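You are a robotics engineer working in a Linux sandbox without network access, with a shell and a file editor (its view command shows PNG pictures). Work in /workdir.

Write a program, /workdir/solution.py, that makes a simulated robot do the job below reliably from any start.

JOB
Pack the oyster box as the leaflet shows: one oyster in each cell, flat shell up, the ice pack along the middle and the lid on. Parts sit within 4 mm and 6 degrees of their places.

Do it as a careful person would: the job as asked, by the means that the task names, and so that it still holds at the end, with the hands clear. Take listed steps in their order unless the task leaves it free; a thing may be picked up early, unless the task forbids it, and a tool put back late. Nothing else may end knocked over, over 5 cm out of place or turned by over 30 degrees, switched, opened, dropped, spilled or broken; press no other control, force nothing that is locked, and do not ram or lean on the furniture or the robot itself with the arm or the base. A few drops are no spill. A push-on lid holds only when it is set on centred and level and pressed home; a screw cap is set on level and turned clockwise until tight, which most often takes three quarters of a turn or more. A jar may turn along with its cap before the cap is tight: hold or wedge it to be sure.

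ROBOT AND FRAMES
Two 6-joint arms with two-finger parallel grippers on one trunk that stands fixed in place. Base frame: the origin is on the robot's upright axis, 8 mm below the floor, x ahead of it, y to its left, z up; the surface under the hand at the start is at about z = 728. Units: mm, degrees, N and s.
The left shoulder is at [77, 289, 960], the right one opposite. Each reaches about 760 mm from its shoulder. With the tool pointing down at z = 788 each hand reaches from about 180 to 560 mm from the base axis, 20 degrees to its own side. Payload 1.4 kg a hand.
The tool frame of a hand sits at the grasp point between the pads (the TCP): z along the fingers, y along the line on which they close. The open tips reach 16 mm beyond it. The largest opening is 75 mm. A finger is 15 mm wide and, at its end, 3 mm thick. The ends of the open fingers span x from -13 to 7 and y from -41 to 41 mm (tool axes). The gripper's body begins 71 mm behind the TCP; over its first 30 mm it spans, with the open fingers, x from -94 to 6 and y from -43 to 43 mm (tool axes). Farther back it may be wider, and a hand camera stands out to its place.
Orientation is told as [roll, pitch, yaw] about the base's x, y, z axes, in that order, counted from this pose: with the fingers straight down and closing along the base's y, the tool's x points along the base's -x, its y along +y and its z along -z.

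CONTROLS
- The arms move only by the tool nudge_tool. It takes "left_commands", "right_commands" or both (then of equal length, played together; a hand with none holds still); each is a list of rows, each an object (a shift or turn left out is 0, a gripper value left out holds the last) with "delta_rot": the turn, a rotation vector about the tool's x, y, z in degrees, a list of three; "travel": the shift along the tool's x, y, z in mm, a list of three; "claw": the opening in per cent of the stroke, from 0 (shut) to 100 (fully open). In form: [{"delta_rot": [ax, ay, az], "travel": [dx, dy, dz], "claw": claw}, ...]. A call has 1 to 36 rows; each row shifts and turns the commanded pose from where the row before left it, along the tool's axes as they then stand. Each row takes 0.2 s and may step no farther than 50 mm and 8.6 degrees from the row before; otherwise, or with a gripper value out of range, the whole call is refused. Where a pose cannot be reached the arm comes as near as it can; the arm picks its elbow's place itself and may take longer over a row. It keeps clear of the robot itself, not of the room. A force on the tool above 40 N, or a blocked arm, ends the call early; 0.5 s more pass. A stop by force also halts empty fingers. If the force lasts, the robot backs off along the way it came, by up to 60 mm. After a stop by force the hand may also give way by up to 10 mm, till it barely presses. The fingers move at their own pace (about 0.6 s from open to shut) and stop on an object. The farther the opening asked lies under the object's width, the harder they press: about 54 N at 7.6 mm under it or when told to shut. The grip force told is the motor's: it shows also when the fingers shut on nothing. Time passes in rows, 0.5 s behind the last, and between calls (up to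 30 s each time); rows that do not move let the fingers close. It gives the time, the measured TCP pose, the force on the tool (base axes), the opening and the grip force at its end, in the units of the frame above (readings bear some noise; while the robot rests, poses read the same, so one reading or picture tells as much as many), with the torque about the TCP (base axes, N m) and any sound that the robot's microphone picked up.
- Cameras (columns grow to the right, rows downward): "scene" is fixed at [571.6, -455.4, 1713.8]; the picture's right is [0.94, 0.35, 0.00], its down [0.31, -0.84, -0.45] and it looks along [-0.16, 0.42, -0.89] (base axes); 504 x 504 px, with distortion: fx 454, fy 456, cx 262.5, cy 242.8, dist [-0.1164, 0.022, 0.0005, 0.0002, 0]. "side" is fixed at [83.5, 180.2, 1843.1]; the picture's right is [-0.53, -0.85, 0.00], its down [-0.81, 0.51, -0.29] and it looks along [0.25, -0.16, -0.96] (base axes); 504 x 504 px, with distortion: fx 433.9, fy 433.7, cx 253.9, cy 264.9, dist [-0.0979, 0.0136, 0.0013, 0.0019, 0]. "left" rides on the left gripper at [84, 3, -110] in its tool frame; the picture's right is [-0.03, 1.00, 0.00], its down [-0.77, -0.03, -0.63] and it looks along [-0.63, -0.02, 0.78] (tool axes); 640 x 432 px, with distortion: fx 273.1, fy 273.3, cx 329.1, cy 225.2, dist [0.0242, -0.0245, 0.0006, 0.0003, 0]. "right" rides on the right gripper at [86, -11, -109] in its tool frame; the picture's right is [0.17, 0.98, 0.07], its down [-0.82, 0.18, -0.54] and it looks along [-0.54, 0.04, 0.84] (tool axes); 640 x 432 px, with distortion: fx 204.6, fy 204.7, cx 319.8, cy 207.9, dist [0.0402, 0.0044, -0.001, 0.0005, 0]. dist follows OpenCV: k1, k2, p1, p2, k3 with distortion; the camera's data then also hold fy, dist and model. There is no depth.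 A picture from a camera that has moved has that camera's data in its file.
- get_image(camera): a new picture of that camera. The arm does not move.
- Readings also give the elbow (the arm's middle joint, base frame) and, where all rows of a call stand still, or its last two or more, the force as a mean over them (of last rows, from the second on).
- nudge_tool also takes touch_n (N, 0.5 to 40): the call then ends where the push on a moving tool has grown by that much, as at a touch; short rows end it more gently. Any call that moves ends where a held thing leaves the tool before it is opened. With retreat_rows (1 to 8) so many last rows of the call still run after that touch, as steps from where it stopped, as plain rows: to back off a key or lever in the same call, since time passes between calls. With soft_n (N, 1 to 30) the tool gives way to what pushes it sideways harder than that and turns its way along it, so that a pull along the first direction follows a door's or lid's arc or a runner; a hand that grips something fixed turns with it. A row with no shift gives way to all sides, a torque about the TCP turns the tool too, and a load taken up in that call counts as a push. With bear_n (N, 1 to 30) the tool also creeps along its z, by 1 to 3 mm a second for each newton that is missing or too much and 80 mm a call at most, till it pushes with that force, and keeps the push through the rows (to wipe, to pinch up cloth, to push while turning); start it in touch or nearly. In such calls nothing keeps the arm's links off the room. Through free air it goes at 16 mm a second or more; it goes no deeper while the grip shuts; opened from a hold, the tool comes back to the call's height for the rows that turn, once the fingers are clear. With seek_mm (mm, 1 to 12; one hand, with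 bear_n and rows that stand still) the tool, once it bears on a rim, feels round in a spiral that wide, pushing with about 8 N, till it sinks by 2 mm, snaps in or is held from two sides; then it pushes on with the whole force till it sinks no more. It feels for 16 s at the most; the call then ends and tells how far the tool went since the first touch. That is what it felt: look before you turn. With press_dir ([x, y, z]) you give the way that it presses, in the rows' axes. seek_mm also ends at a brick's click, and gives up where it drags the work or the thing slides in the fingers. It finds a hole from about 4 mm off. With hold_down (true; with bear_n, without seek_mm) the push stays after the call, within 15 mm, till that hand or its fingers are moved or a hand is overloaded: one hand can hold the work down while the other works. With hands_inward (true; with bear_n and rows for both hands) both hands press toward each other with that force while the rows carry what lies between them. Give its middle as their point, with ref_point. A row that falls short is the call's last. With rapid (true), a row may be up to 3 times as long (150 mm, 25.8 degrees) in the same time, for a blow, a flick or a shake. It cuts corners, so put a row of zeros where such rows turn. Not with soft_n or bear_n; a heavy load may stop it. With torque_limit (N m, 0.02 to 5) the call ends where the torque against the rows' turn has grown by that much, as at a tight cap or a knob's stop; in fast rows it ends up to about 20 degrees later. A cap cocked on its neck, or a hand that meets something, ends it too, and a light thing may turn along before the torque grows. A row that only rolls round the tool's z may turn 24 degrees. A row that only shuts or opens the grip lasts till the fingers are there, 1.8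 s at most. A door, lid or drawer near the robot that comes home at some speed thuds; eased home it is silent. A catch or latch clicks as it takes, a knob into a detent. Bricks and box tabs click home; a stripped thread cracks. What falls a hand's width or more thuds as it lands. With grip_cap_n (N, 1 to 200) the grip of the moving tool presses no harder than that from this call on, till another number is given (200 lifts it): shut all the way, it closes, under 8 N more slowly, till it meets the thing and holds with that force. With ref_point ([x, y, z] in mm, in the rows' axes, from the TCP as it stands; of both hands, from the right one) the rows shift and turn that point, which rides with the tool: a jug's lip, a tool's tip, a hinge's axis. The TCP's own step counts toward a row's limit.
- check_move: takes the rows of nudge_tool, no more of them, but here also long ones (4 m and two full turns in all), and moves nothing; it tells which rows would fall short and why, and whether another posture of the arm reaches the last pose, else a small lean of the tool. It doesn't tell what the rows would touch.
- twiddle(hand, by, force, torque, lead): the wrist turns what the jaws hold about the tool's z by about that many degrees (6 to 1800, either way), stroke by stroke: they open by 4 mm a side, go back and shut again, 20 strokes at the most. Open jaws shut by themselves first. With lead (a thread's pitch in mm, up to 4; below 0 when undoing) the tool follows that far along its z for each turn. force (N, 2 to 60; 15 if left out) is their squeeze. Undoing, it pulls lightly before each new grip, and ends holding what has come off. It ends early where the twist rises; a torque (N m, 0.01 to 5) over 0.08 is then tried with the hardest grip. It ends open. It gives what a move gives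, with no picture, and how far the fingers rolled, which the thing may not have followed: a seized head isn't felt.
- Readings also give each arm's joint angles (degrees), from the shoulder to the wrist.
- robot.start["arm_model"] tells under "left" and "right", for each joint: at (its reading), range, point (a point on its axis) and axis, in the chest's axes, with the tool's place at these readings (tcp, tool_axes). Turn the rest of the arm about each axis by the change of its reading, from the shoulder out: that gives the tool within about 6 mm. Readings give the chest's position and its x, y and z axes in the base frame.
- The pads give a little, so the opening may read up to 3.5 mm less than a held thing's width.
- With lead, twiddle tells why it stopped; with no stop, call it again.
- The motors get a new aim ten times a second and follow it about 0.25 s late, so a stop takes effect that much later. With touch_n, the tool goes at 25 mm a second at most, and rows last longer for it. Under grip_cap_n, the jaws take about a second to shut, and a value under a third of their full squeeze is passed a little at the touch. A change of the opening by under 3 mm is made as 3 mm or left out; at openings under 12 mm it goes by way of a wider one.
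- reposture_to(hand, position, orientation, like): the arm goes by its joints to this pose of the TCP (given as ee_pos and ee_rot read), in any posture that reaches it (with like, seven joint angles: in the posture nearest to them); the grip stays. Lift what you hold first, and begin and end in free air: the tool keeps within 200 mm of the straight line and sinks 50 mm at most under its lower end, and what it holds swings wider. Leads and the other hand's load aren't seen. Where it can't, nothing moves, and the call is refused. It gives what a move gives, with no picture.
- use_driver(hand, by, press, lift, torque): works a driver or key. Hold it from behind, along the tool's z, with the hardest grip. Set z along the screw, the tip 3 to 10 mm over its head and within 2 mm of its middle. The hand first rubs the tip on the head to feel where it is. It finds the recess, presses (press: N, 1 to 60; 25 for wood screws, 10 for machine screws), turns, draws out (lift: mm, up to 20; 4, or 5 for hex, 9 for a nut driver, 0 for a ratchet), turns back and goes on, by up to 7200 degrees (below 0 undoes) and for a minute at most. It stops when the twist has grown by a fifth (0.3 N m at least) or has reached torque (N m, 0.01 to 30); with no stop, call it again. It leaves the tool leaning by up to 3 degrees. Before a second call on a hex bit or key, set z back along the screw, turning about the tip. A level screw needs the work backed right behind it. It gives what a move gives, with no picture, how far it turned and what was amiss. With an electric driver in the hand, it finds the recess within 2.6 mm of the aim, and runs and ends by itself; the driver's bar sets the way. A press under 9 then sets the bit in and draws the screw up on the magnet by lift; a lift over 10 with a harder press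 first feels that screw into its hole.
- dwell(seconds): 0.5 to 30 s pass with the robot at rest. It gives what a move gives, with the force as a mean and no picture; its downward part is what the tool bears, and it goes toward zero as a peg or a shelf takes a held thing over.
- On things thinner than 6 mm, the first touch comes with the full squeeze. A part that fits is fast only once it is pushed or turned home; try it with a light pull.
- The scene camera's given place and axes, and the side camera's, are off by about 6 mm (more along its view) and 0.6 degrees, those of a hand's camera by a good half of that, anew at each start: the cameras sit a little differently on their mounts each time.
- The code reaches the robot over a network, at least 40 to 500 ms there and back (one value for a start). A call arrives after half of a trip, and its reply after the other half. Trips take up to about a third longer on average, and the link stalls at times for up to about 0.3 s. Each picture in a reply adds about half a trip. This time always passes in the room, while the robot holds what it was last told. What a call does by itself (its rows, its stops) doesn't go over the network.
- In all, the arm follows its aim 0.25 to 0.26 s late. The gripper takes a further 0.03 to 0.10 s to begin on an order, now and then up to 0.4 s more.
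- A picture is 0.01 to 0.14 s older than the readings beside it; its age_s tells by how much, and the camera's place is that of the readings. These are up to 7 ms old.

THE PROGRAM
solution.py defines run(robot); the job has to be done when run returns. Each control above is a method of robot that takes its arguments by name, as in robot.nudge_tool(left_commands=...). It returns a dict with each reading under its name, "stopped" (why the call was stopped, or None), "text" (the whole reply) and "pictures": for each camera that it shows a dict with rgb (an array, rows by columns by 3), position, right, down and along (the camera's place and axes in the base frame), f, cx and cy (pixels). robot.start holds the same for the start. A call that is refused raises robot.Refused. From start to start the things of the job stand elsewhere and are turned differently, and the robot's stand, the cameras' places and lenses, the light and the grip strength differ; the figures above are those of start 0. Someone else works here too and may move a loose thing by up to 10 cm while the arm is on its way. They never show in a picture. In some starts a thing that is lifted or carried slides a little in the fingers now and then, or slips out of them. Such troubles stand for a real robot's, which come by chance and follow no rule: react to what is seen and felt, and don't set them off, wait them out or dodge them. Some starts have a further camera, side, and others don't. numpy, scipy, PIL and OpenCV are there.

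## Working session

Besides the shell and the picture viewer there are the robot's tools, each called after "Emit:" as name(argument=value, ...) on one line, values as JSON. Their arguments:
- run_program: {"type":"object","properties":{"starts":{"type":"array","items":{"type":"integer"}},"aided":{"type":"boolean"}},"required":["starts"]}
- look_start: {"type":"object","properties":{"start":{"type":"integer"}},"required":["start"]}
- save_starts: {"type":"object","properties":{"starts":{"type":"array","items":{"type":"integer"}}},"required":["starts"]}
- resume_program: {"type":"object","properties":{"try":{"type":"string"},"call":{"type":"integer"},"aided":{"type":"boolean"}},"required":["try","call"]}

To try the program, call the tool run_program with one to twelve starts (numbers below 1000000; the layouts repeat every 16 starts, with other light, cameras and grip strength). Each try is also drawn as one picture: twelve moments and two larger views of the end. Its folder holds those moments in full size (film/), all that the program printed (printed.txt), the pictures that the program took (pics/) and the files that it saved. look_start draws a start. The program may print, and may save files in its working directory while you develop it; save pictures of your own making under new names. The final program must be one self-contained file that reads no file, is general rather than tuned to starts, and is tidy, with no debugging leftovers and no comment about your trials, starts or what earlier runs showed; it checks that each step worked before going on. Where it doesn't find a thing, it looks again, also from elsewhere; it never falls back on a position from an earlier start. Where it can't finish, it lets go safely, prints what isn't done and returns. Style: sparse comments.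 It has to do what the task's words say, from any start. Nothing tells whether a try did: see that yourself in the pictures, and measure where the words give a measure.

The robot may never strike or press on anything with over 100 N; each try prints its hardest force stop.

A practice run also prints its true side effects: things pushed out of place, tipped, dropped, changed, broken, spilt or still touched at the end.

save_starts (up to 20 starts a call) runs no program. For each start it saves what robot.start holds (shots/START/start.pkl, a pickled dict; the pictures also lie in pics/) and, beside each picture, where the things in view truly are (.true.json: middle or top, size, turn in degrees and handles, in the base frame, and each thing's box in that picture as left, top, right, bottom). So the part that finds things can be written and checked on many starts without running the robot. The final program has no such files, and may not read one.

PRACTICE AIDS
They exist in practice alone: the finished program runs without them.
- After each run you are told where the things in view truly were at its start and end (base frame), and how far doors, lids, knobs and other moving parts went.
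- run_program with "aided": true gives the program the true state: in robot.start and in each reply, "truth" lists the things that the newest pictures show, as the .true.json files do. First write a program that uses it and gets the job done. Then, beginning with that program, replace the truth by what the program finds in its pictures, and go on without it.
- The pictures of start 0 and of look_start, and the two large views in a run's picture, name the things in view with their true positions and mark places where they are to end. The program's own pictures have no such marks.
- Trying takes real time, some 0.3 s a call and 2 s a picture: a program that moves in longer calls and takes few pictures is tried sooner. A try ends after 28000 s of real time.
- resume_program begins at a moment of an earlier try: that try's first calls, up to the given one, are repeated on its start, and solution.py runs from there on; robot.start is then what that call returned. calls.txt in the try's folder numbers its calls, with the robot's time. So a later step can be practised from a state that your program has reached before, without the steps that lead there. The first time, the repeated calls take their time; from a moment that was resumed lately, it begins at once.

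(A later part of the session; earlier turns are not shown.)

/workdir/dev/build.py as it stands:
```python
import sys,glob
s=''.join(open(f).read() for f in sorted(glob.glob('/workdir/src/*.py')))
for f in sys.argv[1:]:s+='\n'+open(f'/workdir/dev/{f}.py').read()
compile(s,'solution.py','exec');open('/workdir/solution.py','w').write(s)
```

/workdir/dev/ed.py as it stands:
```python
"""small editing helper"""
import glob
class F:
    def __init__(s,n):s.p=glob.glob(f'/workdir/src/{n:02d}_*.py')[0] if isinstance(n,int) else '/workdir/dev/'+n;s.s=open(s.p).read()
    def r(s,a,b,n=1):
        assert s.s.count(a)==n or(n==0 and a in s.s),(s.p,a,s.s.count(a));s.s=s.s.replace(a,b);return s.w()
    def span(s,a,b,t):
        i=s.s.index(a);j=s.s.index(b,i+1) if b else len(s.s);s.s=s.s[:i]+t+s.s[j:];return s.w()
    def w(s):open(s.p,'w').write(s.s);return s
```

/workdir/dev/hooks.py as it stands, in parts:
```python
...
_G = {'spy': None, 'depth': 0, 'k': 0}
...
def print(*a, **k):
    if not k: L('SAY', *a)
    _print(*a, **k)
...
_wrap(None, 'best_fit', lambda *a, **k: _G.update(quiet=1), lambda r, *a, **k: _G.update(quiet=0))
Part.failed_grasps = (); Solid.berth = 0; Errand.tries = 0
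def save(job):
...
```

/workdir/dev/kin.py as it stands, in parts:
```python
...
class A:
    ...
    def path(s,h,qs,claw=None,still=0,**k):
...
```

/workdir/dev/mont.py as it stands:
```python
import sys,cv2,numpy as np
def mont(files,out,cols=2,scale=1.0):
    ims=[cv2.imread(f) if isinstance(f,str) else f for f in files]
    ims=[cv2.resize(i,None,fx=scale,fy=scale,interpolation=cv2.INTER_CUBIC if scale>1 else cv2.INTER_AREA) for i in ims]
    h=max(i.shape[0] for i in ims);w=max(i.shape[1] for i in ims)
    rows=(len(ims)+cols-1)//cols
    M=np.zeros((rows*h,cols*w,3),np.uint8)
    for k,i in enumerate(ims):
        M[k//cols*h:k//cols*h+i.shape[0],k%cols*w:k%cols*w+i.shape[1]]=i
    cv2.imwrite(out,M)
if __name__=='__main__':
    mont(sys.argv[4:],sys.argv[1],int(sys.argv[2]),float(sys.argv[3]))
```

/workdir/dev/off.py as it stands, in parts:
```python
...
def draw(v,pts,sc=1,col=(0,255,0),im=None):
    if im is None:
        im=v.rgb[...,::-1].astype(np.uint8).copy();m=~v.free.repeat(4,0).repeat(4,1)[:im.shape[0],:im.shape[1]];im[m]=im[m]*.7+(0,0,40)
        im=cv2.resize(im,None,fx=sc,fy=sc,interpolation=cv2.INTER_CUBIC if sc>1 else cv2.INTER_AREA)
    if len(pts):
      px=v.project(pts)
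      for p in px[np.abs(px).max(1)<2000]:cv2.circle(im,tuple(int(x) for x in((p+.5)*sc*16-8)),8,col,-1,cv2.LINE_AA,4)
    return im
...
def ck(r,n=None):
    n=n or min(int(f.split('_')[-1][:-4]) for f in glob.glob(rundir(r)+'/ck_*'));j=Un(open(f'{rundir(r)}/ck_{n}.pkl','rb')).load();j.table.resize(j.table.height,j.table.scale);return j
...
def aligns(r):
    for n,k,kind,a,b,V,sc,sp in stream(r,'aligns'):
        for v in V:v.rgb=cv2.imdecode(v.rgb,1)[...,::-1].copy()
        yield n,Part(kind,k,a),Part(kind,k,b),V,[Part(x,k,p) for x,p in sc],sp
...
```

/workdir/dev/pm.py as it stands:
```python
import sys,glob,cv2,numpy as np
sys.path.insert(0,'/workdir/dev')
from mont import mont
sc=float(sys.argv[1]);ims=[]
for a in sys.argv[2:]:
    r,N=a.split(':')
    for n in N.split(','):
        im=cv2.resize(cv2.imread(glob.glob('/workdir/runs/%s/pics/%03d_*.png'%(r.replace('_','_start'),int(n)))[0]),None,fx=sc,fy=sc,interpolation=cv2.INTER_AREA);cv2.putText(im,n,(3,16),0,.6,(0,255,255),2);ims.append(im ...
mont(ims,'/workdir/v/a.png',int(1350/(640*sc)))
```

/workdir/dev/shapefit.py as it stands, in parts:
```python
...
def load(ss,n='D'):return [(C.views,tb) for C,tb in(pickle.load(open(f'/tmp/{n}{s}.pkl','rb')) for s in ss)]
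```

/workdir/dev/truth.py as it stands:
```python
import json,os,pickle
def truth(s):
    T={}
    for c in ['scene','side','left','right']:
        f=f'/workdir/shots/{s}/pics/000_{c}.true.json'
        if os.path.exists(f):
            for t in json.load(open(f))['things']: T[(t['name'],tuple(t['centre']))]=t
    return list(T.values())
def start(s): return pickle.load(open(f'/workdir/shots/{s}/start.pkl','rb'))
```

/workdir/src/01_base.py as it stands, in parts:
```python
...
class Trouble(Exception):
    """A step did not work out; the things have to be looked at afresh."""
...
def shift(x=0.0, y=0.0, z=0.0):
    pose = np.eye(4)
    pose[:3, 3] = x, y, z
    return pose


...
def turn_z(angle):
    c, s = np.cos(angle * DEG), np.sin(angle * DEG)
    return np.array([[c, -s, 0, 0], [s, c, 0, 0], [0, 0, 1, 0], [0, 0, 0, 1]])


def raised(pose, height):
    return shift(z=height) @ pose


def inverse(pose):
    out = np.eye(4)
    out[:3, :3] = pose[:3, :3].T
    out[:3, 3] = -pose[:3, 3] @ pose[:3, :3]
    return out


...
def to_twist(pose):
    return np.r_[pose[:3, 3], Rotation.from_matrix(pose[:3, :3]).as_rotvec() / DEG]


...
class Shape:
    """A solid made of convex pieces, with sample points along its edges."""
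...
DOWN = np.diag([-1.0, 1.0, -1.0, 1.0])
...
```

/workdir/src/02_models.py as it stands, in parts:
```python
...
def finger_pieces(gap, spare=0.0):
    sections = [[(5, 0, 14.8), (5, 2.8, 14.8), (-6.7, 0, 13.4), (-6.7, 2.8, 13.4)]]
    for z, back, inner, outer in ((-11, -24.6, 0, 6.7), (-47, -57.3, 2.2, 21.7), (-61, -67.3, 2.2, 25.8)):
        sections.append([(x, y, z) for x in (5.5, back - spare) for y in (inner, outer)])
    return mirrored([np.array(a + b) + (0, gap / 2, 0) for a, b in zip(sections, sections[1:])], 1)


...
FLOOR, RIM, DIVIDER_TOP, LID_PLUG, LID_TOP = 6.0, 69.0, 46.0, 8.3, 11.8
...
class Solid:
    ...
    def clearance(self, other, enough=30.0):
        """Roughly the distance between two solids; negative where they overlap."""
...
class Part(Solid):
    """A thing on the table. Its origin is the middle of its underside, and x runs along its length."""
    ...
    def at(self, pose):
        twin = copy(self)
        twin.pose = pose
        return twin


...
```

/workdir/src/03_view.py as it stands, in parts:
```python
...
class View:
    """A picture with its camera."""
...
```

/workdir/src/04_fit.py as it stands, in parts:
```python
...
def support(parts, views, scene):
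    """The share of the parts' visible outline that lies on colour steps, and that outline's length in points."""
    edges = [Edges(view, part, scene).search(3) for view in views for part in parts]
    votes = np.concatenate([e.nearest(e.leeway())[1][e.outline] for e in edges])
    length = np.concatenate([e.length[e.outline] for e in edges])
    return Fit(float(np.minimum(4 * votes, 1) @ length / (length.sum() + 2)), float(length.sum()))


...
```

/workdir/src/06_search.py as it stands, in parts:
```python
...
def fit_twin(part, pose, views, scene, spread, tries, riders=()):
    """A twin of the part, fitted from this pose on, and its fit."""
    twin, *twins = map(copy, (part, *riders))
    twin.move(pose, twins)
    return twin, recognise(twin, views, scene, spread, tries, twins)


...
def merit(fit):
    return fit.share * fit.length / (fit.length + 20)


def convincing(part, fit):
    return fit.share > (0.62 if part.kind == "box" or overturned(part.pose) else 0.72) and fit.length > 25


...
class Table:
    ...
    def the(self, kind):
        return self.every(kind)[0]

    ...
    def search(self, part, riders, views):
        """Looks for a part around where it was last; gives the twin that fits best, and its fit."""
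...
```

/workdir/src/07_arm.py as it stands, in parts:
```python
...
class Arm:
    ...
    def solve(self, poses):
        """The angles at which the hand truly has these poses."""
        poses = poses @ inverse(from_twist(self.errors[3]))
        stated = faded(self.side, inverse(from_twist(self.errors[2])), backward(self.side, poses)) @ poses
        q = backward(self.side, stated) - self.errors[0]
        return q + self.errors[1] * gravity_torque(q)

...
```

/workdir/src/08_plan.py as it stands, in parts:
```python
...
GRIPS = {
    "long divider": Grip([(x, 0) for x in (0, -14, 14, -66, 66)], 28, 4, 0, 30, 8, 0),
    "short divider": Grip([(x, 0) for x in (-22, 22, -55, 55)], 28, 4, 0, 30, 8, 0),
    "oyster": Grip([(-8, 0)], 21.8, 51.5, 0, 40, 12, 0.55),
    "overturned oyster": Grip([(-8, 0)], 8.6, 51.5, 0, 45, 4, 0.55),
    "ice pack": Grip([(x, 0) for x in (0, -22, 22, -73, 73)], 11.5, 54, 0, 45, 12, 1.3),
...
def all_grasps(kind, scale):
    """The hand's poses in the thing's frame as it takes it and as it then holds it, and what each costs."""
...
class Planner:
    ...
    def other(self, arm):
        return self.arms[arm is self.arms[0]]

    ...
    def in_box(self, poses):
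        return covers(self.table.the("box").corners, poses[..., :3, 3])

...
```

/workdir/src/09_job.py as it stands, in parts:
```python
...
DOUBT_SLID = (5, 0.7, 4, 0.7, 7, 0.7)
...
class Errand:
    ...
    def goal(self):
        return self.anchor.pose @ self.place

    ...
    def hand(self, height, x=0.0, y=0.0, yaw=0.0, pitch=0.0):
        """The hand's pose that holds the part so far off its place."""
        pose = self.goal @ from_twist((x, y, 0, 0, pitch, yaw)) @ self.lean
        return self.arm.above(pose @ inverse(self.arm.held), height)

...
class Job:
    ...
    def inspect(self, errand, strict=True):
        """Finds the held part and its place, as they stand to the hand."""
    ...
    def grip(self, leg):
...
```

View /workdir/v/a.png

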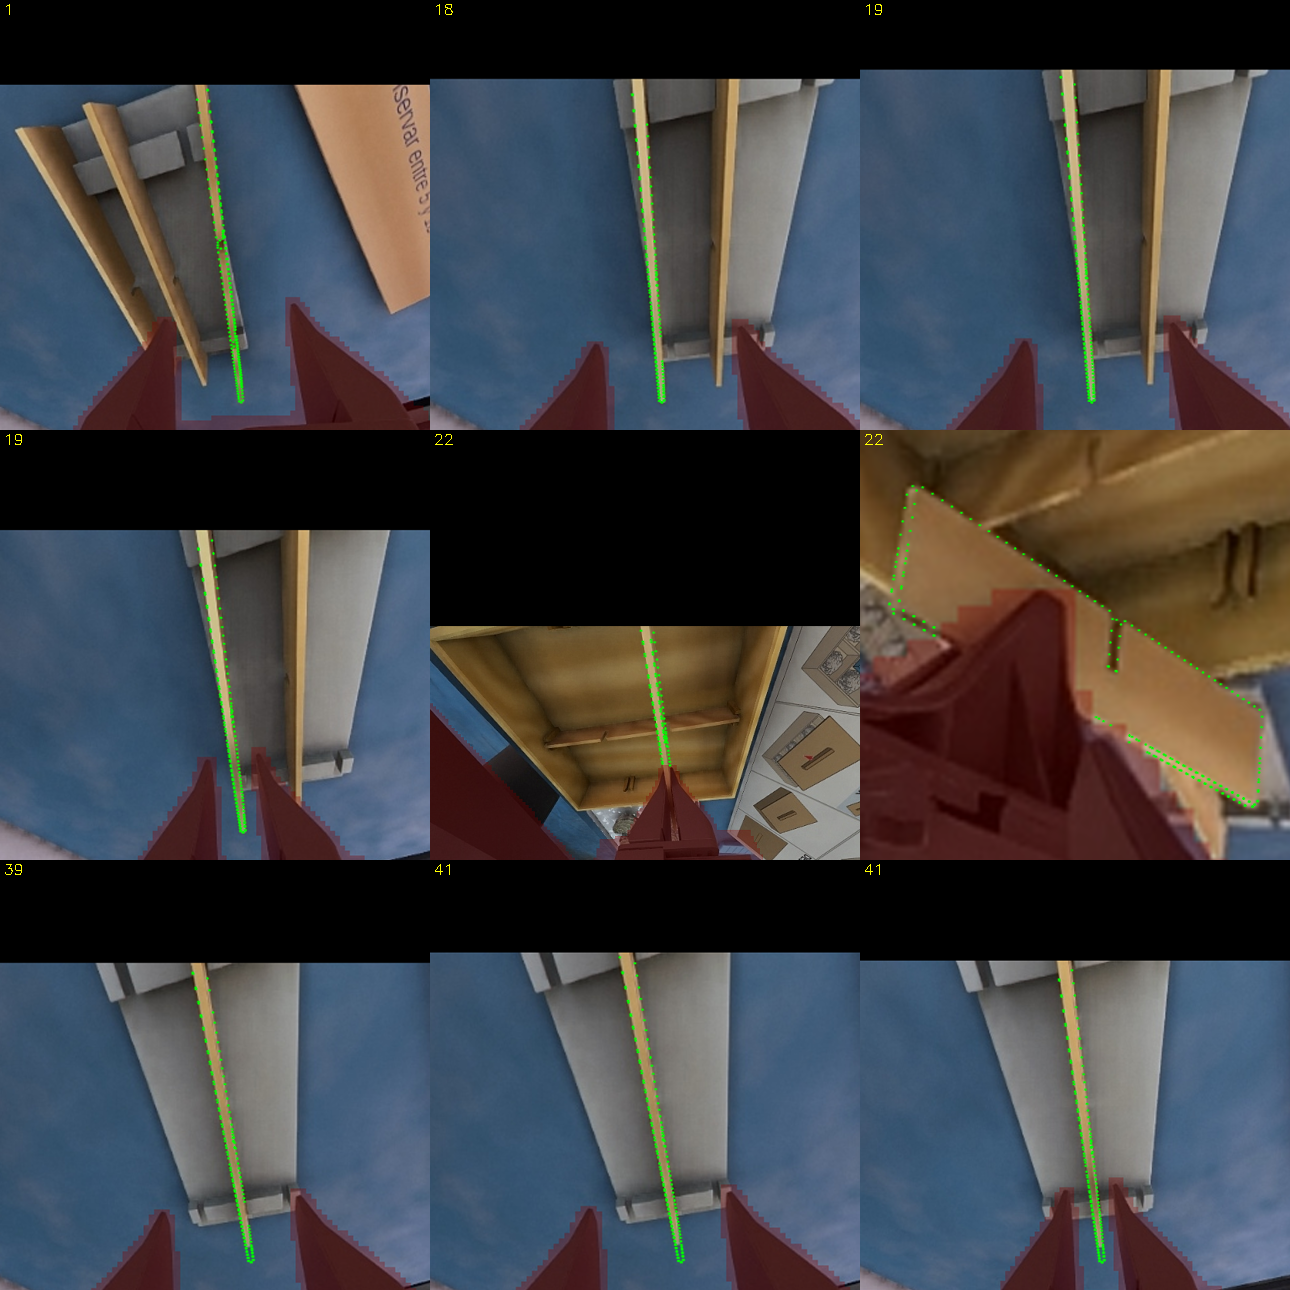

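```bash
cd /workdir/dev; python3 pm.py 1 037_84:247,249,255,260; sed -n '/^def information/,/def viewpoint/p' ../src/08_plan.py | head -75
```

```text
def information(view, part, scene):
    """What a view would tell of a part's pose, in units of 2 mm and one degree."""
    edges = Edges(view, part, scene)
    jacobian = edges.jacobian(part.pose) * (2, 2, 2, 1, 1, 1)
    return 0.05 * jacobian.T * edges.length @ jacobian


class Planner:
    def __init__(self, arms, table):
        self.arms, self.table, self.random = arms, table, np.random.default_rng(0)

    def other(self, arm):
        return self.arms[arm is self.arms[0]]

    def things(self, *ignored):
        return self.table.without(*ignored) + [Solid(TOP_SHAPE, shift(z=self.table.height))]

    def obstacles(self, arm):
        other_arm = [Solid(solid.shape, solid.pose, 15) for solid in self.other(arm).solids()]
        return self.things(*[each.load for each in self.arms]) + other_arm

    def in_box(self, poses):
        return covers(self.table.the("box").corners, poses[..., :3, 3])

    def rise(self, poses):
        """How far a thing has to be lifted from there to be free."""
        over_rim = self.table.height + RIM * self.table.scale + 14 - poses[..., 2, 3] + OYSTER_TOP * overturned(poses)
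        return np.maximum(30, self.in_box(poses) * over_rim)

    def headroom(self, part, hand):
        """How far above its hold on a part the open hand is clear of everything."""
        tops = [other.corners[:, 2].max() for other in self.table.parts
                if other.kind != "leaflet" and covers(other.corners, hand[:3, 3], -65)]
        return max(self.rise(part.pose) + 12, max(tops, default=0) + 25 - hand[2, 3])

    def lift(self, arm):
        """The hand's pose at which the part that it has just gripped is well clear."""
        hand = arm.load.pose @ inverse(arm.held)
        poses = [arm.above(hand, self.rise(arm.load.pose) + more) for more in (0, 10, 20, 30)]
        return next((pose for pose in poses if room(arm, arm.solve(pose), self.obstacles(arm)) > 14), poses[-1])

    def lean(self, arm, goal):
        """The slight tilt of the held part at which the fingers have most room, and that room."""
        choices = []
        for roll, pitch in itertools.product(range(-4, 5, 2), range(-6, 7, 3)):
            lean = turn_x(roll) @ turn_y(pitch)
            hand = Solid(hand_shape(round(arm.gap + 6)), goal @ lean @ inverse(arm.held))
            space = min(hand.clearance(other, 3) for other in self.things(arm.load))
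            reach = min(joint_room(arm.solve(hand.pose)), 4)
            choices.append((space + reach - 0.25 * np.hypot(roll, pitch), lean, space))
        return max(choices, key=lambda choice: choice[0])[1:]

    def route(self, arm, goal, gap=None):
        """Waypoints on a free way to these joint angles."""
        scene, start = self.obstacles(arm), arm.angles
        at_ends = min(room(arm, start, scene), room(arm, goal, scene, gap))

        @lru_cache(None)
        def free(a, b, margin):
            path = np.linspace(a, b, int(np.max(np.abs(np.subtract(b, a)) / (2.5, 2.5, 3, 5, 5, 10))) + 2)
            return all(room(arm, q, scene, gap) > margin for q in path[1:])

        def lifted(q, angle):
            return [np.clip(q + (0, -angle, 0, angle, 0, 0), JOINT_LOW, JOINT_HIGH)] * (angle > 0)

        drawn_in = np.r_[(start[0] + goal[0]) / 2, 0, 100, 75, (start[4:] + goal[4:]) / 2]
        outward = [arm.solve(shift(x, 0, z) @ arm.pose) for x, z in ((30, 0), (70, 0), (70, 20), (120, 0), (120, 30))]
        ways_out = [[]] + [[q] for q in outward if joint_room(q) > 0]
        for margin, clear, middle, (first, last) in itertools.product(
                (at_ends - 3, min(at_ends, 7) - 3), ways_out, ([], [drawn_in], [arm.home]),
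                sorted(itertools.product((0, 6, 14, 26), repeat=2), key=sum)):
            waypoints = clear + lifted([start, *clear][-1], first) + middle + lifted(goal, last) + [goal]
            if all(free(tuple(a), tuple(b), margin) for a, b in zip([start] + waypoints, waypoints)):
                return waypoints
        raise Trouble(f"there is no free way for the {arm.side} arm")Traceback (most recent call last):
  File "/workdir/dev/pm.py", line 8, in <module>
    im=cv2.resize(cv2.imread(glob.glob('/workdir/runs/%s/pics/%03d_*.png'%(r.replace('_','_start'),int(n)))[0]),None,fx=sc,fy=sc,interpolation=cv2.INTER_AREA);cv2.putText(im,n,(3,16),0,.6,(0,255,255),2);ims.append(im)
                             ~~~~~~~~~~~~~~~~~~~~~~~~~~~~~~~~~~~~~~~~~~~~~~~~~~~~~~~~~~~~~~~~~~~~~~~~~~~~~~^^^
IndexError: list index out of range
```

View /workdir/v/a.png

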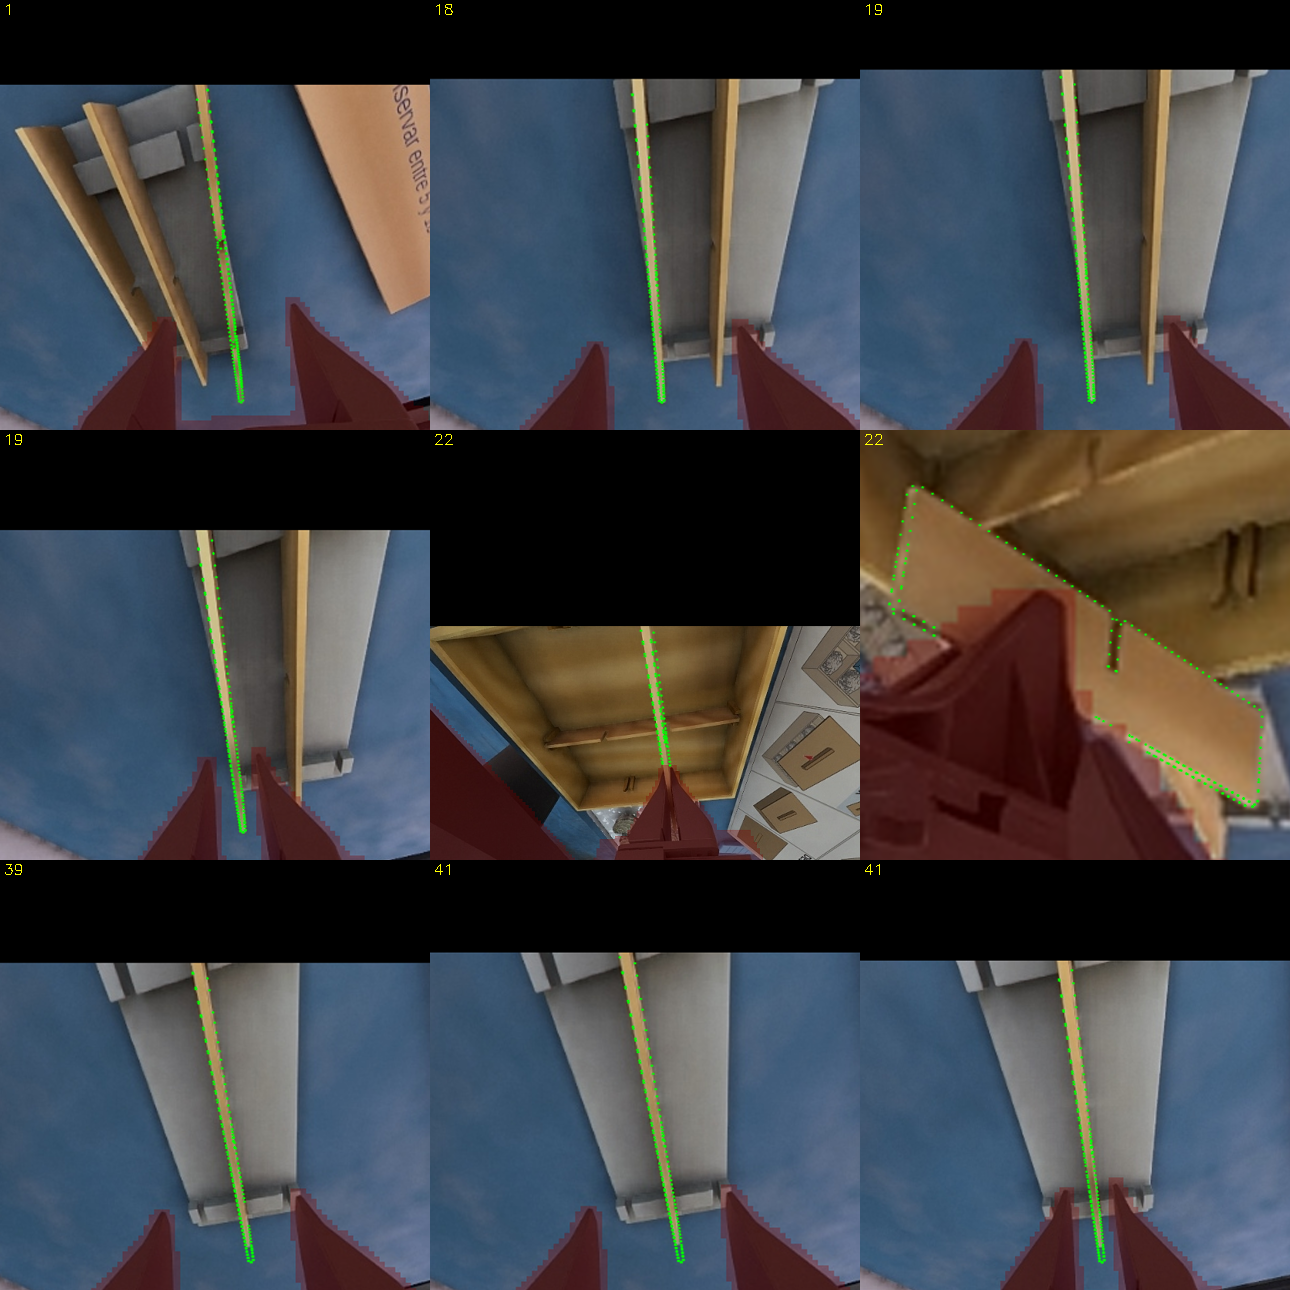

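```bash
cd /workdir/dev; export OMP_NUM_THREADS=1 OPENBLAS_NUM_THREADS=1; ls ../runs/037_start84/pics | tail -3; rm -f ../v/a.png; cat > av.py <<'E'
from off import *
ims=[]
for arg in sys.argv[2:]:
  r,N=arg.split(':');N=list(map(int,N.split(',')))
  for n,a,b,V,sc,sp in aligns(r.replace('_','_start')):
    if n in N:ims.append(draw(V[-1],[],float(sys.argv[1])))
mont(ims,'/workdir/v/a.png',min(len(ims),int(2/float(sys.argv[1]))))
E
python3 av.py 0.66 037_84:60,61,63; ls -la ../v/a.png
```

```text
488_left.png
493_left.json
493_left.png
-rw-r--r-- 1 agent agent 501160 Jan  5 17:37 ../v/a.png
```

View /workdir/v/a.png

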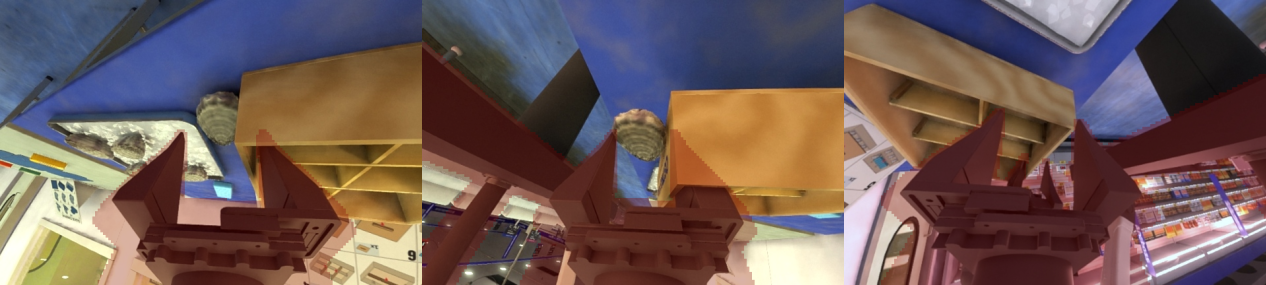

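```bash
cd /workdir/dev; export OMP_NUM_THREADS=1 OPENBLAS_NUM_THREADS=1; cat > bd.py <<'E'
from off import *
import re
C=[]
for d in sorted(glob.glob('/workdir/runs/03[2-7]_start*')+glob.glob('/workdir/runs/02[57]_start*')):
    r=d.split('/')[-1]
    if not os.path.exists(d+'/out.txt'):continue
    want=[];fresh=False
    for l in open(d+'/out.txt'):
        if 'PUT' in l and 'divider' in l:fresh=True
        m=re.search(r'align#(\d+) \w+ divider',l)
        if m and fresh:want.append(int(m[1]));fresh=False
    if not want:continue
    for n,a,b,V,sc,sp in aligns(r):
        if n in want and len(V)==2:C.append((r,n,a.kind,a.scale,a.pose,b.pose,[(v.__dict__) for v in V],[(p.kind,p.pose) for p in sc]))
        if n>max(want):break
pickle.dump(C,open('/tmp/bd.pkl','wb'));print(len(C))
E
python3 bd.py; cat > bd2.py <<'E'
from off import *
C=pickle.load(open('/tmp/bd.pkl','rb'))
X=np.arange(-32,33,2);out=[]
for r,n,kind,k,a,b,VV,sc in C:
    V=[]
    for d in VV:v=View.__new__(View);v.__dict__.update(d);V.append(v)
    sc=[Part(x,k,p) for x,p in sc];p=Part(kind,k,b)
    t=time.process_time()
    f0=support([p],V,sc+[p])
    R=[fit_twin(p,b@shift(x),V,sc,DOUBT_SLID,40) for x in(-24,-12,0,12,24)]
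    R=[(to_twist(inverse(b)@t_.pose)[0],f.share) for t_,f in R]
    far=[(s,x) for x,s in R if abs(x)>4]
    s,x=max(far,default=(0,0));out.append((s-f0.share,r[:3]+r[9:],n,kind[0],f0.share,x,time.process_time()-t))
for o in sorted(out)[::-1][:24]:print('%.3f %s %d %s %.2f x%.0f t%.1f'%o)
print(np.percentile([o[0] for o in out],[10,50,75]))
E
python3 bd2.py
```

```text
96
0.191 03779 21 s 0.74 x16 t0.2
0.145 03779 119 s 0.56 x5 t0.2
0.128 03779 91 s 0.86 x38 t0.3
0.108 03779 65 s 0.85 x27 t0.2
0.103 03787 21 s 0.75 x-25 t0.3
0.100 03779 98 s 0.84 x29 t0.2
0.095 03779 50 s 0.88 x24 t0.2
0.088 02567 20 s 0.87 x-5 t0.2
0.079 02563 21 s 0.87 x6 t0.2
0.072 03779 83 s 0.90 x32 t0.2
0.072 03779 124 s 0.52 x26 t0.2
0.071 03779 43 s 0.89 x23 t0.2
0.071 03779 111 s 0.60 x25 t0.2
0.060 03779 58 s 0.89 x24 t0.2
0.020 02564 37 s 0.92 x5 t0.2
-0.001 03782 4 l 0.90 x-23 t0.3
-0.009 02561 34 s 0.93 x8 t0.1
-0.020 03785 4 l 0.93 x5 t0.2
-0.026 03378 10 l 0.96 x-30 t0.2
-0.037 03783 21 s 0.93 x-25 t0.2
-0.038 03784 19 s 0.95 x-7 t0.2
-0.040 03781 31 s 0.91 x-17 t0.3
-0.040 03782 43 s 0.98 x-23 t0.2
-0.047 02567 4 l 0.95 x-5 t0.3
[-0.16 -0.09 -0.05]
```

```bash
cd /workdir/dev; python3 - <<'E'
from ed import *
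f=F(9)
f.r('''        """Corrects the pose of a standing part from these views. A divider's block goes along with it."""''',
    '''        """Corrects the pose of a standing part from these views. A divider's block may have gone along with it."""''')
f.r('''            riders = [other for other in (block, *self.riders(block)) if other is not part]
''','''            others = [other for other in (block, *self.riders(block)) if other is not part]
            moved = [other.at(twin.pose @ inverse(part.pose) @ other.pose) for other in others]
            if support(moved, views, [twin, *moved]).share > support(others, views, [twin, *others]).share:
                riders = others
''')
f.r('''    def inspect(self, errand, strict=True):
        """Finds the held part and its place, as they stand to the hand."""''','''    def inspect(self, errand, strict=True, reach=0):
        """Finds the held part, up to this reach along its length, and its place, as they stand to the hand."""''')
f.r('''        slid, slid_fit = fit_twin(part, (twin if convincing(part, fit) else part).pose, views, scene, DOUBT_SLID, 150)
''','''        starts = [(twin if convincing(part, fit) else part).pose @ shift(x) for x in range(-reach, reach + 1, 12)]
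        slid, slid_fit = max((fit_twin(part, pose, views, scene, DOUBT_SLID, 150) for pose in starts),
                             key=lambda found: merit(found[1]))
''')
f.r('''        self.inspect(errand)
        if errand.to_box and not self.hold_suits''','''        self.inspect(errand, reach=24 if errand.watcher else 0)
        if errand.to_box and not self.hold_suits''')
f.r('''        kind = arm.load.kind
        width = GRIPS[kind].width * self.table.scale
''','''        kind, width = arm.load.kind, grip_width(arm.load)
''')
f.r('''            leg = next(filter(None, (self.planner.carry(part, box.pose @ slot) for part, slot in pairs)), None)
''','''            leg = self.planner.any_carry(pairs)
''')
f.r('''            if leg is None:
                raise Trouble(f"no hand can bring''','''            if leg is None and self.part.kind == "oyster":
                leg = self.planner.any_carry(pairs, by_end=True)
            if leg is None:
                raise Trouble(f"no hand can bring''')
f=F(8)
f.r('''PAD, TIP = ''','''# An oyster that lies too near a wall is taken by its narrow end.
OYSTER_END, OYSTER_END_WIDTH = (29, 0), 36
PAD, TIP = ''')
f.r('def all_grasps(kind, scale):','def all_grasps(kind, scale, by_end=False):')
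f.r('''    grip, taking, holding, costs = GRIPS[kind], [], [], []
    for (x, y), yaw, pitch, roll in itertools.product(grip.places, (0, 180)''','''    grip, taking, holding, costs = GRIPS[kind], [], [], []
    places = [OYSTER_END] if by_end else grip.places
    for (x, y), yaw, pitch, roll in itertools.product(places, (0, 180)''')
f.r('all_grasps(part.aspect, part.scale)','all_grasps(part.aspect, part.scale, part.by_end)')
f.r('''def room_to_trunk(''','''def grip_width(part):
    return (OYSTER_END_WIDTH if part.by_end else GRIPS[part.kind].width) * part.scale


def room_to_trunk(''')
f.r('GRIPS[part.kind].width * self.table.scale, arm.solve','grip_width(part), arm.solve')
f.r('''    def carry(self, part, goals):''','''    def any_carry(self, pairs, by_end=False):
        for part, slot in pairs:
            part.by_end = by_end
            if leg := self.carry(part, self.table.the("box").pose @ slot):
                return leg
        return None

    def carry(self, part, goals):''')
f.r('''        arm, gap = self.arms[index[1]], GRIPS[self.part.kind].width * self.part.scale + 6
''','''        arm, gap = self.arms[index[1]], grip_width(self.part) + 6
''')
f.r('''room_to_trunk(arm, arm.solve(raised(hand, 35)), 6))
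''','''room_to_trunk(arm, arm.solve(raised(hand, 35)), 6),
                    *[Solid(jaws_shape(round(gap)), hand).clearance(other, 6) for other in self.scene])
''')
f=F(2)
f.r('''def camera_shape(''','''@lru_cache(None)
def jaws_shape(gap):
    """The fingers and all that is between them."""
    pieces = finger_pieces(gap)
    return Shape([np.vstack(pair) for pair in zip(pieces[:3], pieces[3:])], 6)


def camera_shape(''')
f.r('''        self.kind, self.pattern, self.shadow_top, self.failed_grasps = kind, None, -np.inf, ()
''','''        self.kind, self.pattern, self.shadow_top, self.failed_grasps, self.by_end = kind, None, -np.inf, (), False
''')
E
echo "Part.by_end=False" >> off.py; sed -i 's/^Part.failed_grasps = ();/Part.failed_grasps = (); Part.by_end = False;/' hooks.py; cat x_5.py; cat t_plan.py; export OMP_NUM_THREADS=1 OPENBLAS_NUM_THREADS=1; python3 -c "
from off import *
j=ck('037_start84',244);o=j.part;k=j.table.scale
for be in (False,True):
  t=time.time();l=j.planner.any_carry([(o,[shift(83*k,-52*k,FLOOR*k)@turn_z(90)])],be);print(time.time()-t,l and (l.arm.side,to_twist(inverse(DOWN)@l.taking),l.strain,l.goal[:3,3]))
"
```

```text
def tilt_of(p):return np.arccos(np.clip(p[2,2],-1,1))/DEG
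def _upset(job,part,how):
    pl=job.planner;taking,holding,costs=grasps(part);k=part.scale
    if how=='over':stands=[shift(42*e*k,0,h)@turn_y(106*e)@shift(*-k*np.r_[42*e,0,OYSTER_RIM]) for e in(1,-1) for h in(14,)]
    else:stands=[shift(z=4+19)@turn_x(-9*s)@shift(z=-19)@on_side(k,s) for s in(1,-1)]
    poses=(pl.relay_spots(part)[:500,None]@stands).reshape(-1,4,4)
    slant=np.arccos(-poses[:,2,:3]@holding[:,:3,2].T)/DEG
    c=np.where(slant<70,(slant/30)**2,np.inf)+5*(poses[:,2,3,None]<np.median(poses[:,2,3])-3)
    leg=pl.choose([Stations(pl,part,[part.pose],taking,costs),Stations(pl,part,poses,holding,c[:,None])])[1]
    L('UPSET',how,leg and leg.goal[:3,3])
    if not leg:return
    e=job.errand=Errand(leg,TRUNK);job.pick(leg);job.move(e.arm,e.arm.solve(e.hand(50)));job.put_overturned(e)
_adv=Job.advance;_todo=['over','side','over','side'];_done=[]
def _advance(s,parts,slots):
    free=[p for p in parts if p.kind=='oyster' and not s.planner.in_box(p.pose)]
    if free and _todo and all(tilt_of(p.pose)<20 for p in free) and not any(a.load for a in s.arms):
        _upset(s,free[0],_todo.pop(0));return True
    return _adv(s,parts,slots)
Job.advance=_advance
STEPS=STEPS[:3]
from off import *
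def desc(g):
    z=g[:3,2];return 'x%.0f p%.0f r%.0f'%(apply(g,PAD)[0],np.arcsin(g[2,0])/DEG,np.arcsin(g[2,1])/DEG)
for s in map(int,sys.argv[1:]):
    C,tb=pickle.load(open(f'/tmp/G{s}.pkl','rb'));tb.resize(tb.height,tb.scale);tb.surely_top=np.vstack([p.corners for p in tb.parts]);pl=Planner(C.arms,tb);k=tb.scale;box=tb.the('box');t=time.time()
    for a in C.arms:a.q=a.aim=a.home
    def go(p,places):
        goals=[box.pose@x for x in places]
        print(p.kind[:2],end=':')
        for n in range(4):
            l=pl.carry(p,goals)
            if not l or l.strain>6:
                S=pl.slides_into_reach(p)
                for m in S:print('slide',m.part.kind,desc(m.taking),(m.goal-m.part.pose)[:2,3],round(wrap(yaw_of(m.goal)-yaw_of(m.part.pose))),end=',');m.part.move(m.goal,tb.riders(m.part))
                if S:continue
                if not l:print('FAIL',end=' ');p.pose=goals[0];return
            X=l.goal;print(l.arm.side[0].upper(),desc(l.taking),end=',' if X[2,3]>tb.height+1 else 'T,');p.pose=X
            if pl.in_box(X):break
        print(end='| ')
    both=lambda x,y,z,w=0:[shift(x*k,y*k,z*k)@turn_z(w+a) for a in(0,180)]
    print(s,end=' ')
    l=pl.box_slide()
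    if l:print('BOX',l.arm.side,desc(l.taking),(l.goal-l.part.pose)[:2,3],round(wrap(yaw_of(l.goal)-yaw_of(l.part.pose))),end=' | ');box.move(l.goal)
    go(tb.the('long'),both(0,0,FLOOR))
    for p,x in zip(tb.every('short'),(-41,41)):go(p,both(x,0,FLOOR,90))
    O=tb.every('oyster');tk,hd,base=all_grasps('oyster',k);S=pl.reach_costs(O[0],np.array([o.pose for o in O]),tk)+base;R=[]
    for w in(90,-90):
        cells=np.array([shift(x*k,y*k,FLOOR*k)@turn_z(w) for x,y in CELLS]);E=pl.reach_costs(O[0],box.pose@cells,hd)
        c=np.minimum((S[:,None]+E).min((2,3)),8+(E+base).min((1,2)).clip(0,50));i,j=linear_sum_assignment(c);R.append((c[i,j].sum(),c[i,j],cells[j]))
    _,c,cells=min(R,key=lambda r:r[0])
    for i in np.argsort(c):go(O[i],[cells[i]])
    go(tb.the('ice pack'),both(0,0,DIVIDER_TOP));go(tb.the('lid'),both(0,0,RIM-LID_PLUG));print('t %.0f'%(time.time()-t),flush=True)
3.18576717376709 None
0.5623817443847656 ('left', array([-26.92,  -0.52, -28.62,  -4.  ,   0.  ,   0.  ]), np.float64(3.552146270034539), array([395.23, 202.06, 720.8 ]))
```

```bash
cd /workdir/dev; export OMP_NUM_THREADS=1 OPENBLAS_NUM_THREADS=1; cat > x_7.py <<'E'

# staged drops
_dropped=[];_rng=[None];_move=Job.move;FORCE_END=[2]
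def _mv(s,arm,q,gap=None):
    p=arm.load
    if not(p and p.kind in('oyster','ice pack') and not p.by_end and all(p is not d for d in _dropped) and s.errand.to_box and not s.planner.in_box(s.errand.origin)):return _move(s,arm,q,gap)
    _dropped.append(p);spy=_G['spy'];_rng[0]=_rng[0] or np.random.default_rng(int(s.table.height*1000))
    def nudge(**k):
        del spy.__dict__['nudge_tool']
        key=arm.side+'_commands'
        if key not in k:
            r=spy.nudge_tool(**k);spy.__dict__['nudge_tool']=nudge;return r
        rows=k[key];n=int(_rng[0].uniform(0.25,0.95)*(len(rows)-4));rows[n]['claw']=100.
        r=spy.nudge_tool(**{key:rows[:n+2]});spy.nudge_tool(**{key:[{'travel':[0,0,-15]}]*2});r=dict(spy.nudge_tool(**{key:[{'claw':0}]}));r['stopped']='STAGED DROP';return r
    spy.__dict__['nudge_tool']=nudge
    _move(s,arm,q,gap)
Job.move=_mv
_any=Planner.any_carry
def _ac(s,pairs,by_end=False):
    if pairs[0][0].kind=='oyster' and FORCE_END[0]:FORCE_END[0]-=1;by_end=True
    return _any(s,pairs,by_end)
Planner.any_carry=_ac
STEPS=STEPS[:4]
_pack=Job.pack;_persist=Job.persist
Job.persist=lambda s,step,rounds:_persist(s,step,rounds+(15 if rounds>20 else 0))
E
python3 build.py hooks x_1 x_7; ls /tmp/G*.pkl | wc -l; (python3 t_plan.py 16 17 18 19 20 21 22 23 > /tmp/p1.txt 2>&1 & python3 t_plan.py 24 25 26 27 28 29 30 31 > /tmp/p2.txt 2>&1; wait); cat /tmp/p1.txt /tmp/p2.txt | grep -c FAIL;  cat /tmp/p1.txt /tmp/p2.txt | wc -l; cat /tmp/p1.txt /tmp/p2.txt | grep FAIL | cut -c1-400
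```

```text
16
1
16
24 lo:L x0 p0 r0,| sh:L x-21 p0 r0,| sh:L x-21 p-5 r0,| oy:FAIL oy:R x-8 p-5 r0,| oy:R x-8 p-10 r4,| oy:L x-8 p0 r4,| oy:R x-8 p-20 r0,| oy:R x-8 p0 r0,L x-8 p-5 r4,| ic:R x0 p-10 r4,| li:L x0 p0 r0,| t 21
```

Emit:
run_program(starts=[79,84,64,66], aided=true)

```text
start 79: the program ran to its end; ended at 2105 s after 626 calls; force stops 0; side effects: none; picture: runs/038_start79/film.png
truly, at the start (base frame, mm): oyster box middle [329.0, 238.0, 746.0], turned -168.0 degrees; long divider middle [387.0, 578.0, 740.0], turned -102.0 degrees; short divider middle [425.0, 559.0, 740.0], turned 83.0 degrees; short divider middle [458.0, 555.0, 740.0], turned 83.0 degrees; cupped oyster middle [371.0, 43.0, 736.0], turned -156.0 degrees; cupped oyster middle [394.0, -47.0, 736.0], turned 27.0 degrees; cupped oyster middle [413.0, -163.0, 736.0], turned -143.0 degrees; cupped oyster middle [287.0, 10.0, 736.0], turned -42.0 degrees; cupped oyster middle [291.0, -82.0, 736.0], turned 6.0 degrees; cupped oyster middle [320.0, -149.0, 736.0], turned -72.0 degrees; ice pack middle [631.0, -110.0, 722.0], turned 2.0 degrees; box lid middle [208.0, 511.0, 728.0], turned -72.0 degrees; ice pan middle [350.0, -62.0, 722.0], turned -78.0 degrees; leaflet middle [605.0, 198.0, 838.0], turned -77.0 degrees; divider block middle [425.0, 559.0, 723.0], turned -97.0 degrees
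truly, at the end (base frame, mm): oyster box middle [324.0, 238.0, 746.0], turned -165.0 degrees; long divider middle [324.0, 238.0, 737.0], turned -165.0 degrees; short divider middle [286.0, 228.0, 737.0], turned -75.0 degrees; short divider middle [362.0, 247.0, 737.0], turned -75.0 degrees; cupped oyster middle [236.0, 266.0, 731.0], turned 14.0 degrees; cupped oyster middle [312.0, 286.0, 731.0], turned 14.0 degrees; cupped oyster middle [412.0, 211.0, 731.0], turned 14.0 degrees; cupped oyster middle [335.0, 188.0, 731.0], turned 14.0 degrees; cupped oyster middle [390.0, 305.0, 731.0], turned 16.0 degrees; cupped oyster middle [260.0, 171.0, 731.0], turned 15.0 degrees; ice pack middle [325.0, 237.0, 764.0], turned 15.0 degrees; box lid middle [208.0, 511.0, 728.0], turned -72.0 degrees; divider block middle [424.0, 561.0, 723.0], turned -97.0 degrees; yellow gift tin middle [546.0, -631.0, 725.0], turned -6.0 degrees
Trying again: the left arm was stopped: stopped in row 7 (left hand): the held thing left the tool; the commanded pose is now the measured one.
Trying again: the left arm was stopped: STAGED DROP.
Trying again: the left arm was stopped: STAGED DROP.
Trying again: the right arm was stopped: STAGED DROP.
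Trying again: the right arm was stopped: STAGED DROP.
Trying again: the right arm was stopped: STAGED DROP.

start 84: the program ran to its end; ended at 2191 s after 610 calls; force stops 0; side effects: none; picture: runs/038_start84/film.png
truly, at the start (base frame, mm): oyster box middle [476.0, 128.0, 750.0], turned -7.0 degrees; long divider middle [574.0, 465.0, 744.0], turned -89.0 degrees; short divider middle [610.0, 465.0, 744.0], turned 91.0 degrees; short divider middle [646.0, 465.0, 744.0], turned 91.0 degrees; cupped oyster middle [525.0, -121.0, 738.0], turned 18.0 degrees; cupped oyster middle [495.0, -184.0, 738.0], turned 62.0 degrees; cupped oyster middle [500.0, -266.0, 738.0], turned -12.0 degrees; cupped oyster middle [412.0, -92.0, 738.0], turned 41.0 degrees; cupped oyster middle [394.0, -162.0, 738.0], turned -163.0 degrees; cupped oyster middle [377.0, -255.0, 738.0], turned -89.0 degrees; ice pack middle [728.0, -130.0, 725.0], turned 160.0 degrees; box lid middle [425.0, 452.0, 731.0], turned 91.0 degrees; yellow gift tin middle [453.0, -725.0, 727.0], turned 18.0 degrees; ice pan middle [447.0, -173.0, 724.0], turned -102.0 degrees
truly, at the end (base frame, mm): oyster box middle [476.0, 142.0, 750.0], turned -6.0 degrees; long divider middle [476.0, 142.0, 741.0], turned -6.0 degrees; short divider middle [435.0, 146.0, 741.0], turned 84.0 degrees; short divider middle [517.0, 138.0, 741.0], turned -96.0 degrees; cupped oyster middle [452.0, 11.0, 735.0], turned 104.0 degrees; cupped oyster middle [469.0, 92.0, 734.0], turned -5.0 degrees; cupped oyster middle [480.0, 193.0, 734.0], turned -6.0 degrees; cupped oyster middle [398.0, 202.0, 734.0], turned -6.0 degrees; cupped oyster middle [563.0, 183.0, 734.0], turned -5.0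 degrees; cupped oyster middle [389.0, 100.0, 734.0], turned -6.0 degrees; ice pack middle [728.0, -130.0, 725.0], turned 160.0 degrees; box lid middle [402.0, 453.0, 731.0], turned 83.0 degrees; yellow gift tin middle [453.0, -725.0, 727.0], turned 18.0 degrees; divider block middle [609.0, 460.0, 726.0], turned -90.0 degrees; ice pan middle [447.0, -173.0, 724.0], turned -102.0 degrees
Trying again: the left arm was stopped: STAGED DROP.
Trying again: the right arm was stopped: STAGED DROP.
Trying again: the right arm was stopped: STAGED DROP.
Trying again: the left arm was stopped: STAGED DROP.
Trying again: the oyster is not where it was.
Trying again: no hand can roll the oyster off its side.
Trying again: no hand can roll the oyster off its side.
Trying again: no hand can roll the oyster off its side.
Trying again: no hand can roll the oyster off its side.
Trying again: no hand can roll the oyster off its side.
Trying again: no hand can roll the oyster off its side.

start 64: the program ran to its end; ended at 2038 s after 437 calls; force stops 0; side effects: none; picture: runs/038_start64/film.png
truly, at the start (base frame, mm): oyster box middle [394.0, 88.0, 763.0], turned 166.0 degrees; long divider middle [554.0, 348.0, 757.0], turned -101.0 degrees; short divider middle [590.0, 341.0, 757.0], turned 79.0 degrees; short divider middle [625.0, 334.0, 757.0], turned 79.0 degrees; cupped oyster middle [371.0, -134.0, 752.0], turned 101.0 degrees; cupped oyster middle [352.0, -214.0, 752.0], turned 51.0 degrees; cupped oyster middle [311.0, -285.0, 752.0], turned 19.0 degrees; cupped oyster middle [283.0, -98.0, 752.0], turned 19.0 degrees; cupped oyster middle [249.0, -181.0, 752.0], turned 19.0 degrees; cupped oyster middle [227.0, -263.0, 752.0], turned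 -131.0 degrees; ice pack middle [560.0, -279.0, 737.0], turned 97.0 degrees; box lid middle [406.0, 375.0, 743.0], turned -104.0 degrees; ice pan middle [302.0, -196.0, 738.0], turned -110.0 degrees; divider block middle [590.0, 341.0, 739.0], turned -101.0 degrees
truly, at the end (base frame, mm): oyster box middle [395.0, 100.0, 763.0], turned 166.0 degrees; long divider middle [396.0, 100.0, 754.0], turned 166.0 degrees; short divider middle [355.0, 110.0, 754.0], turned 76.0 degrees; short divider middle [435.0, 91.0, 754.0], turned -104.0 degrees; cupped oyster middle [372.0, -135.0, 752.0], turned 102.0 degrees; cupped oyster middle [324.0, -201.0, 752.0], turned 51.0 degrees; cupped oyster middle [308.0, -118.0, 752.0], turned -52.0 degrees; cupped oyster middle [328.0, 173.0, 747.0], turned -14.0 degrees; cupped oyster middle [249.0, -181.0, 752.0], turned 19.0 degrees; cupped oyster middle [361.0, -34.0, 748.0], turned -90.0 degrees; ice pack middle [560.0, -279.0, 737.0], turned 97.0 degrees; box lid middle [406.0, 375.0, 743.0], turned -104.0 degrees; ice pan middle [302.0, -196.0, 738.0], turned -110.0 degrees; divider block middle [593.0, 340.0, 739.0], turned -101.0 degrees; yellow gift tin middle [187.0, -786.0, 739.0], turned -13.0 degrees
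Trying again: the right arm was stopped: stopped in row 1 (right hand): the held thing left the tool; the commanded pose is now the measured one.
Trying again: the right arm was stopped: STAGED DROP.
Trying again: the right arm was stopped: STAGED DROP.
Trying again: no hand can roll the oyster off its side.
Trying again: no hand can roll the oyster off its side.
Trying again: no hand can roll the oyster off its side.
Trying again: no hand can roll the oyster off its side.
Trying again: no hand can roll the oyster off its side.
Trying again: no hand can roll the oyster off its side.

start 66: the simulator could not run this start; take another
```

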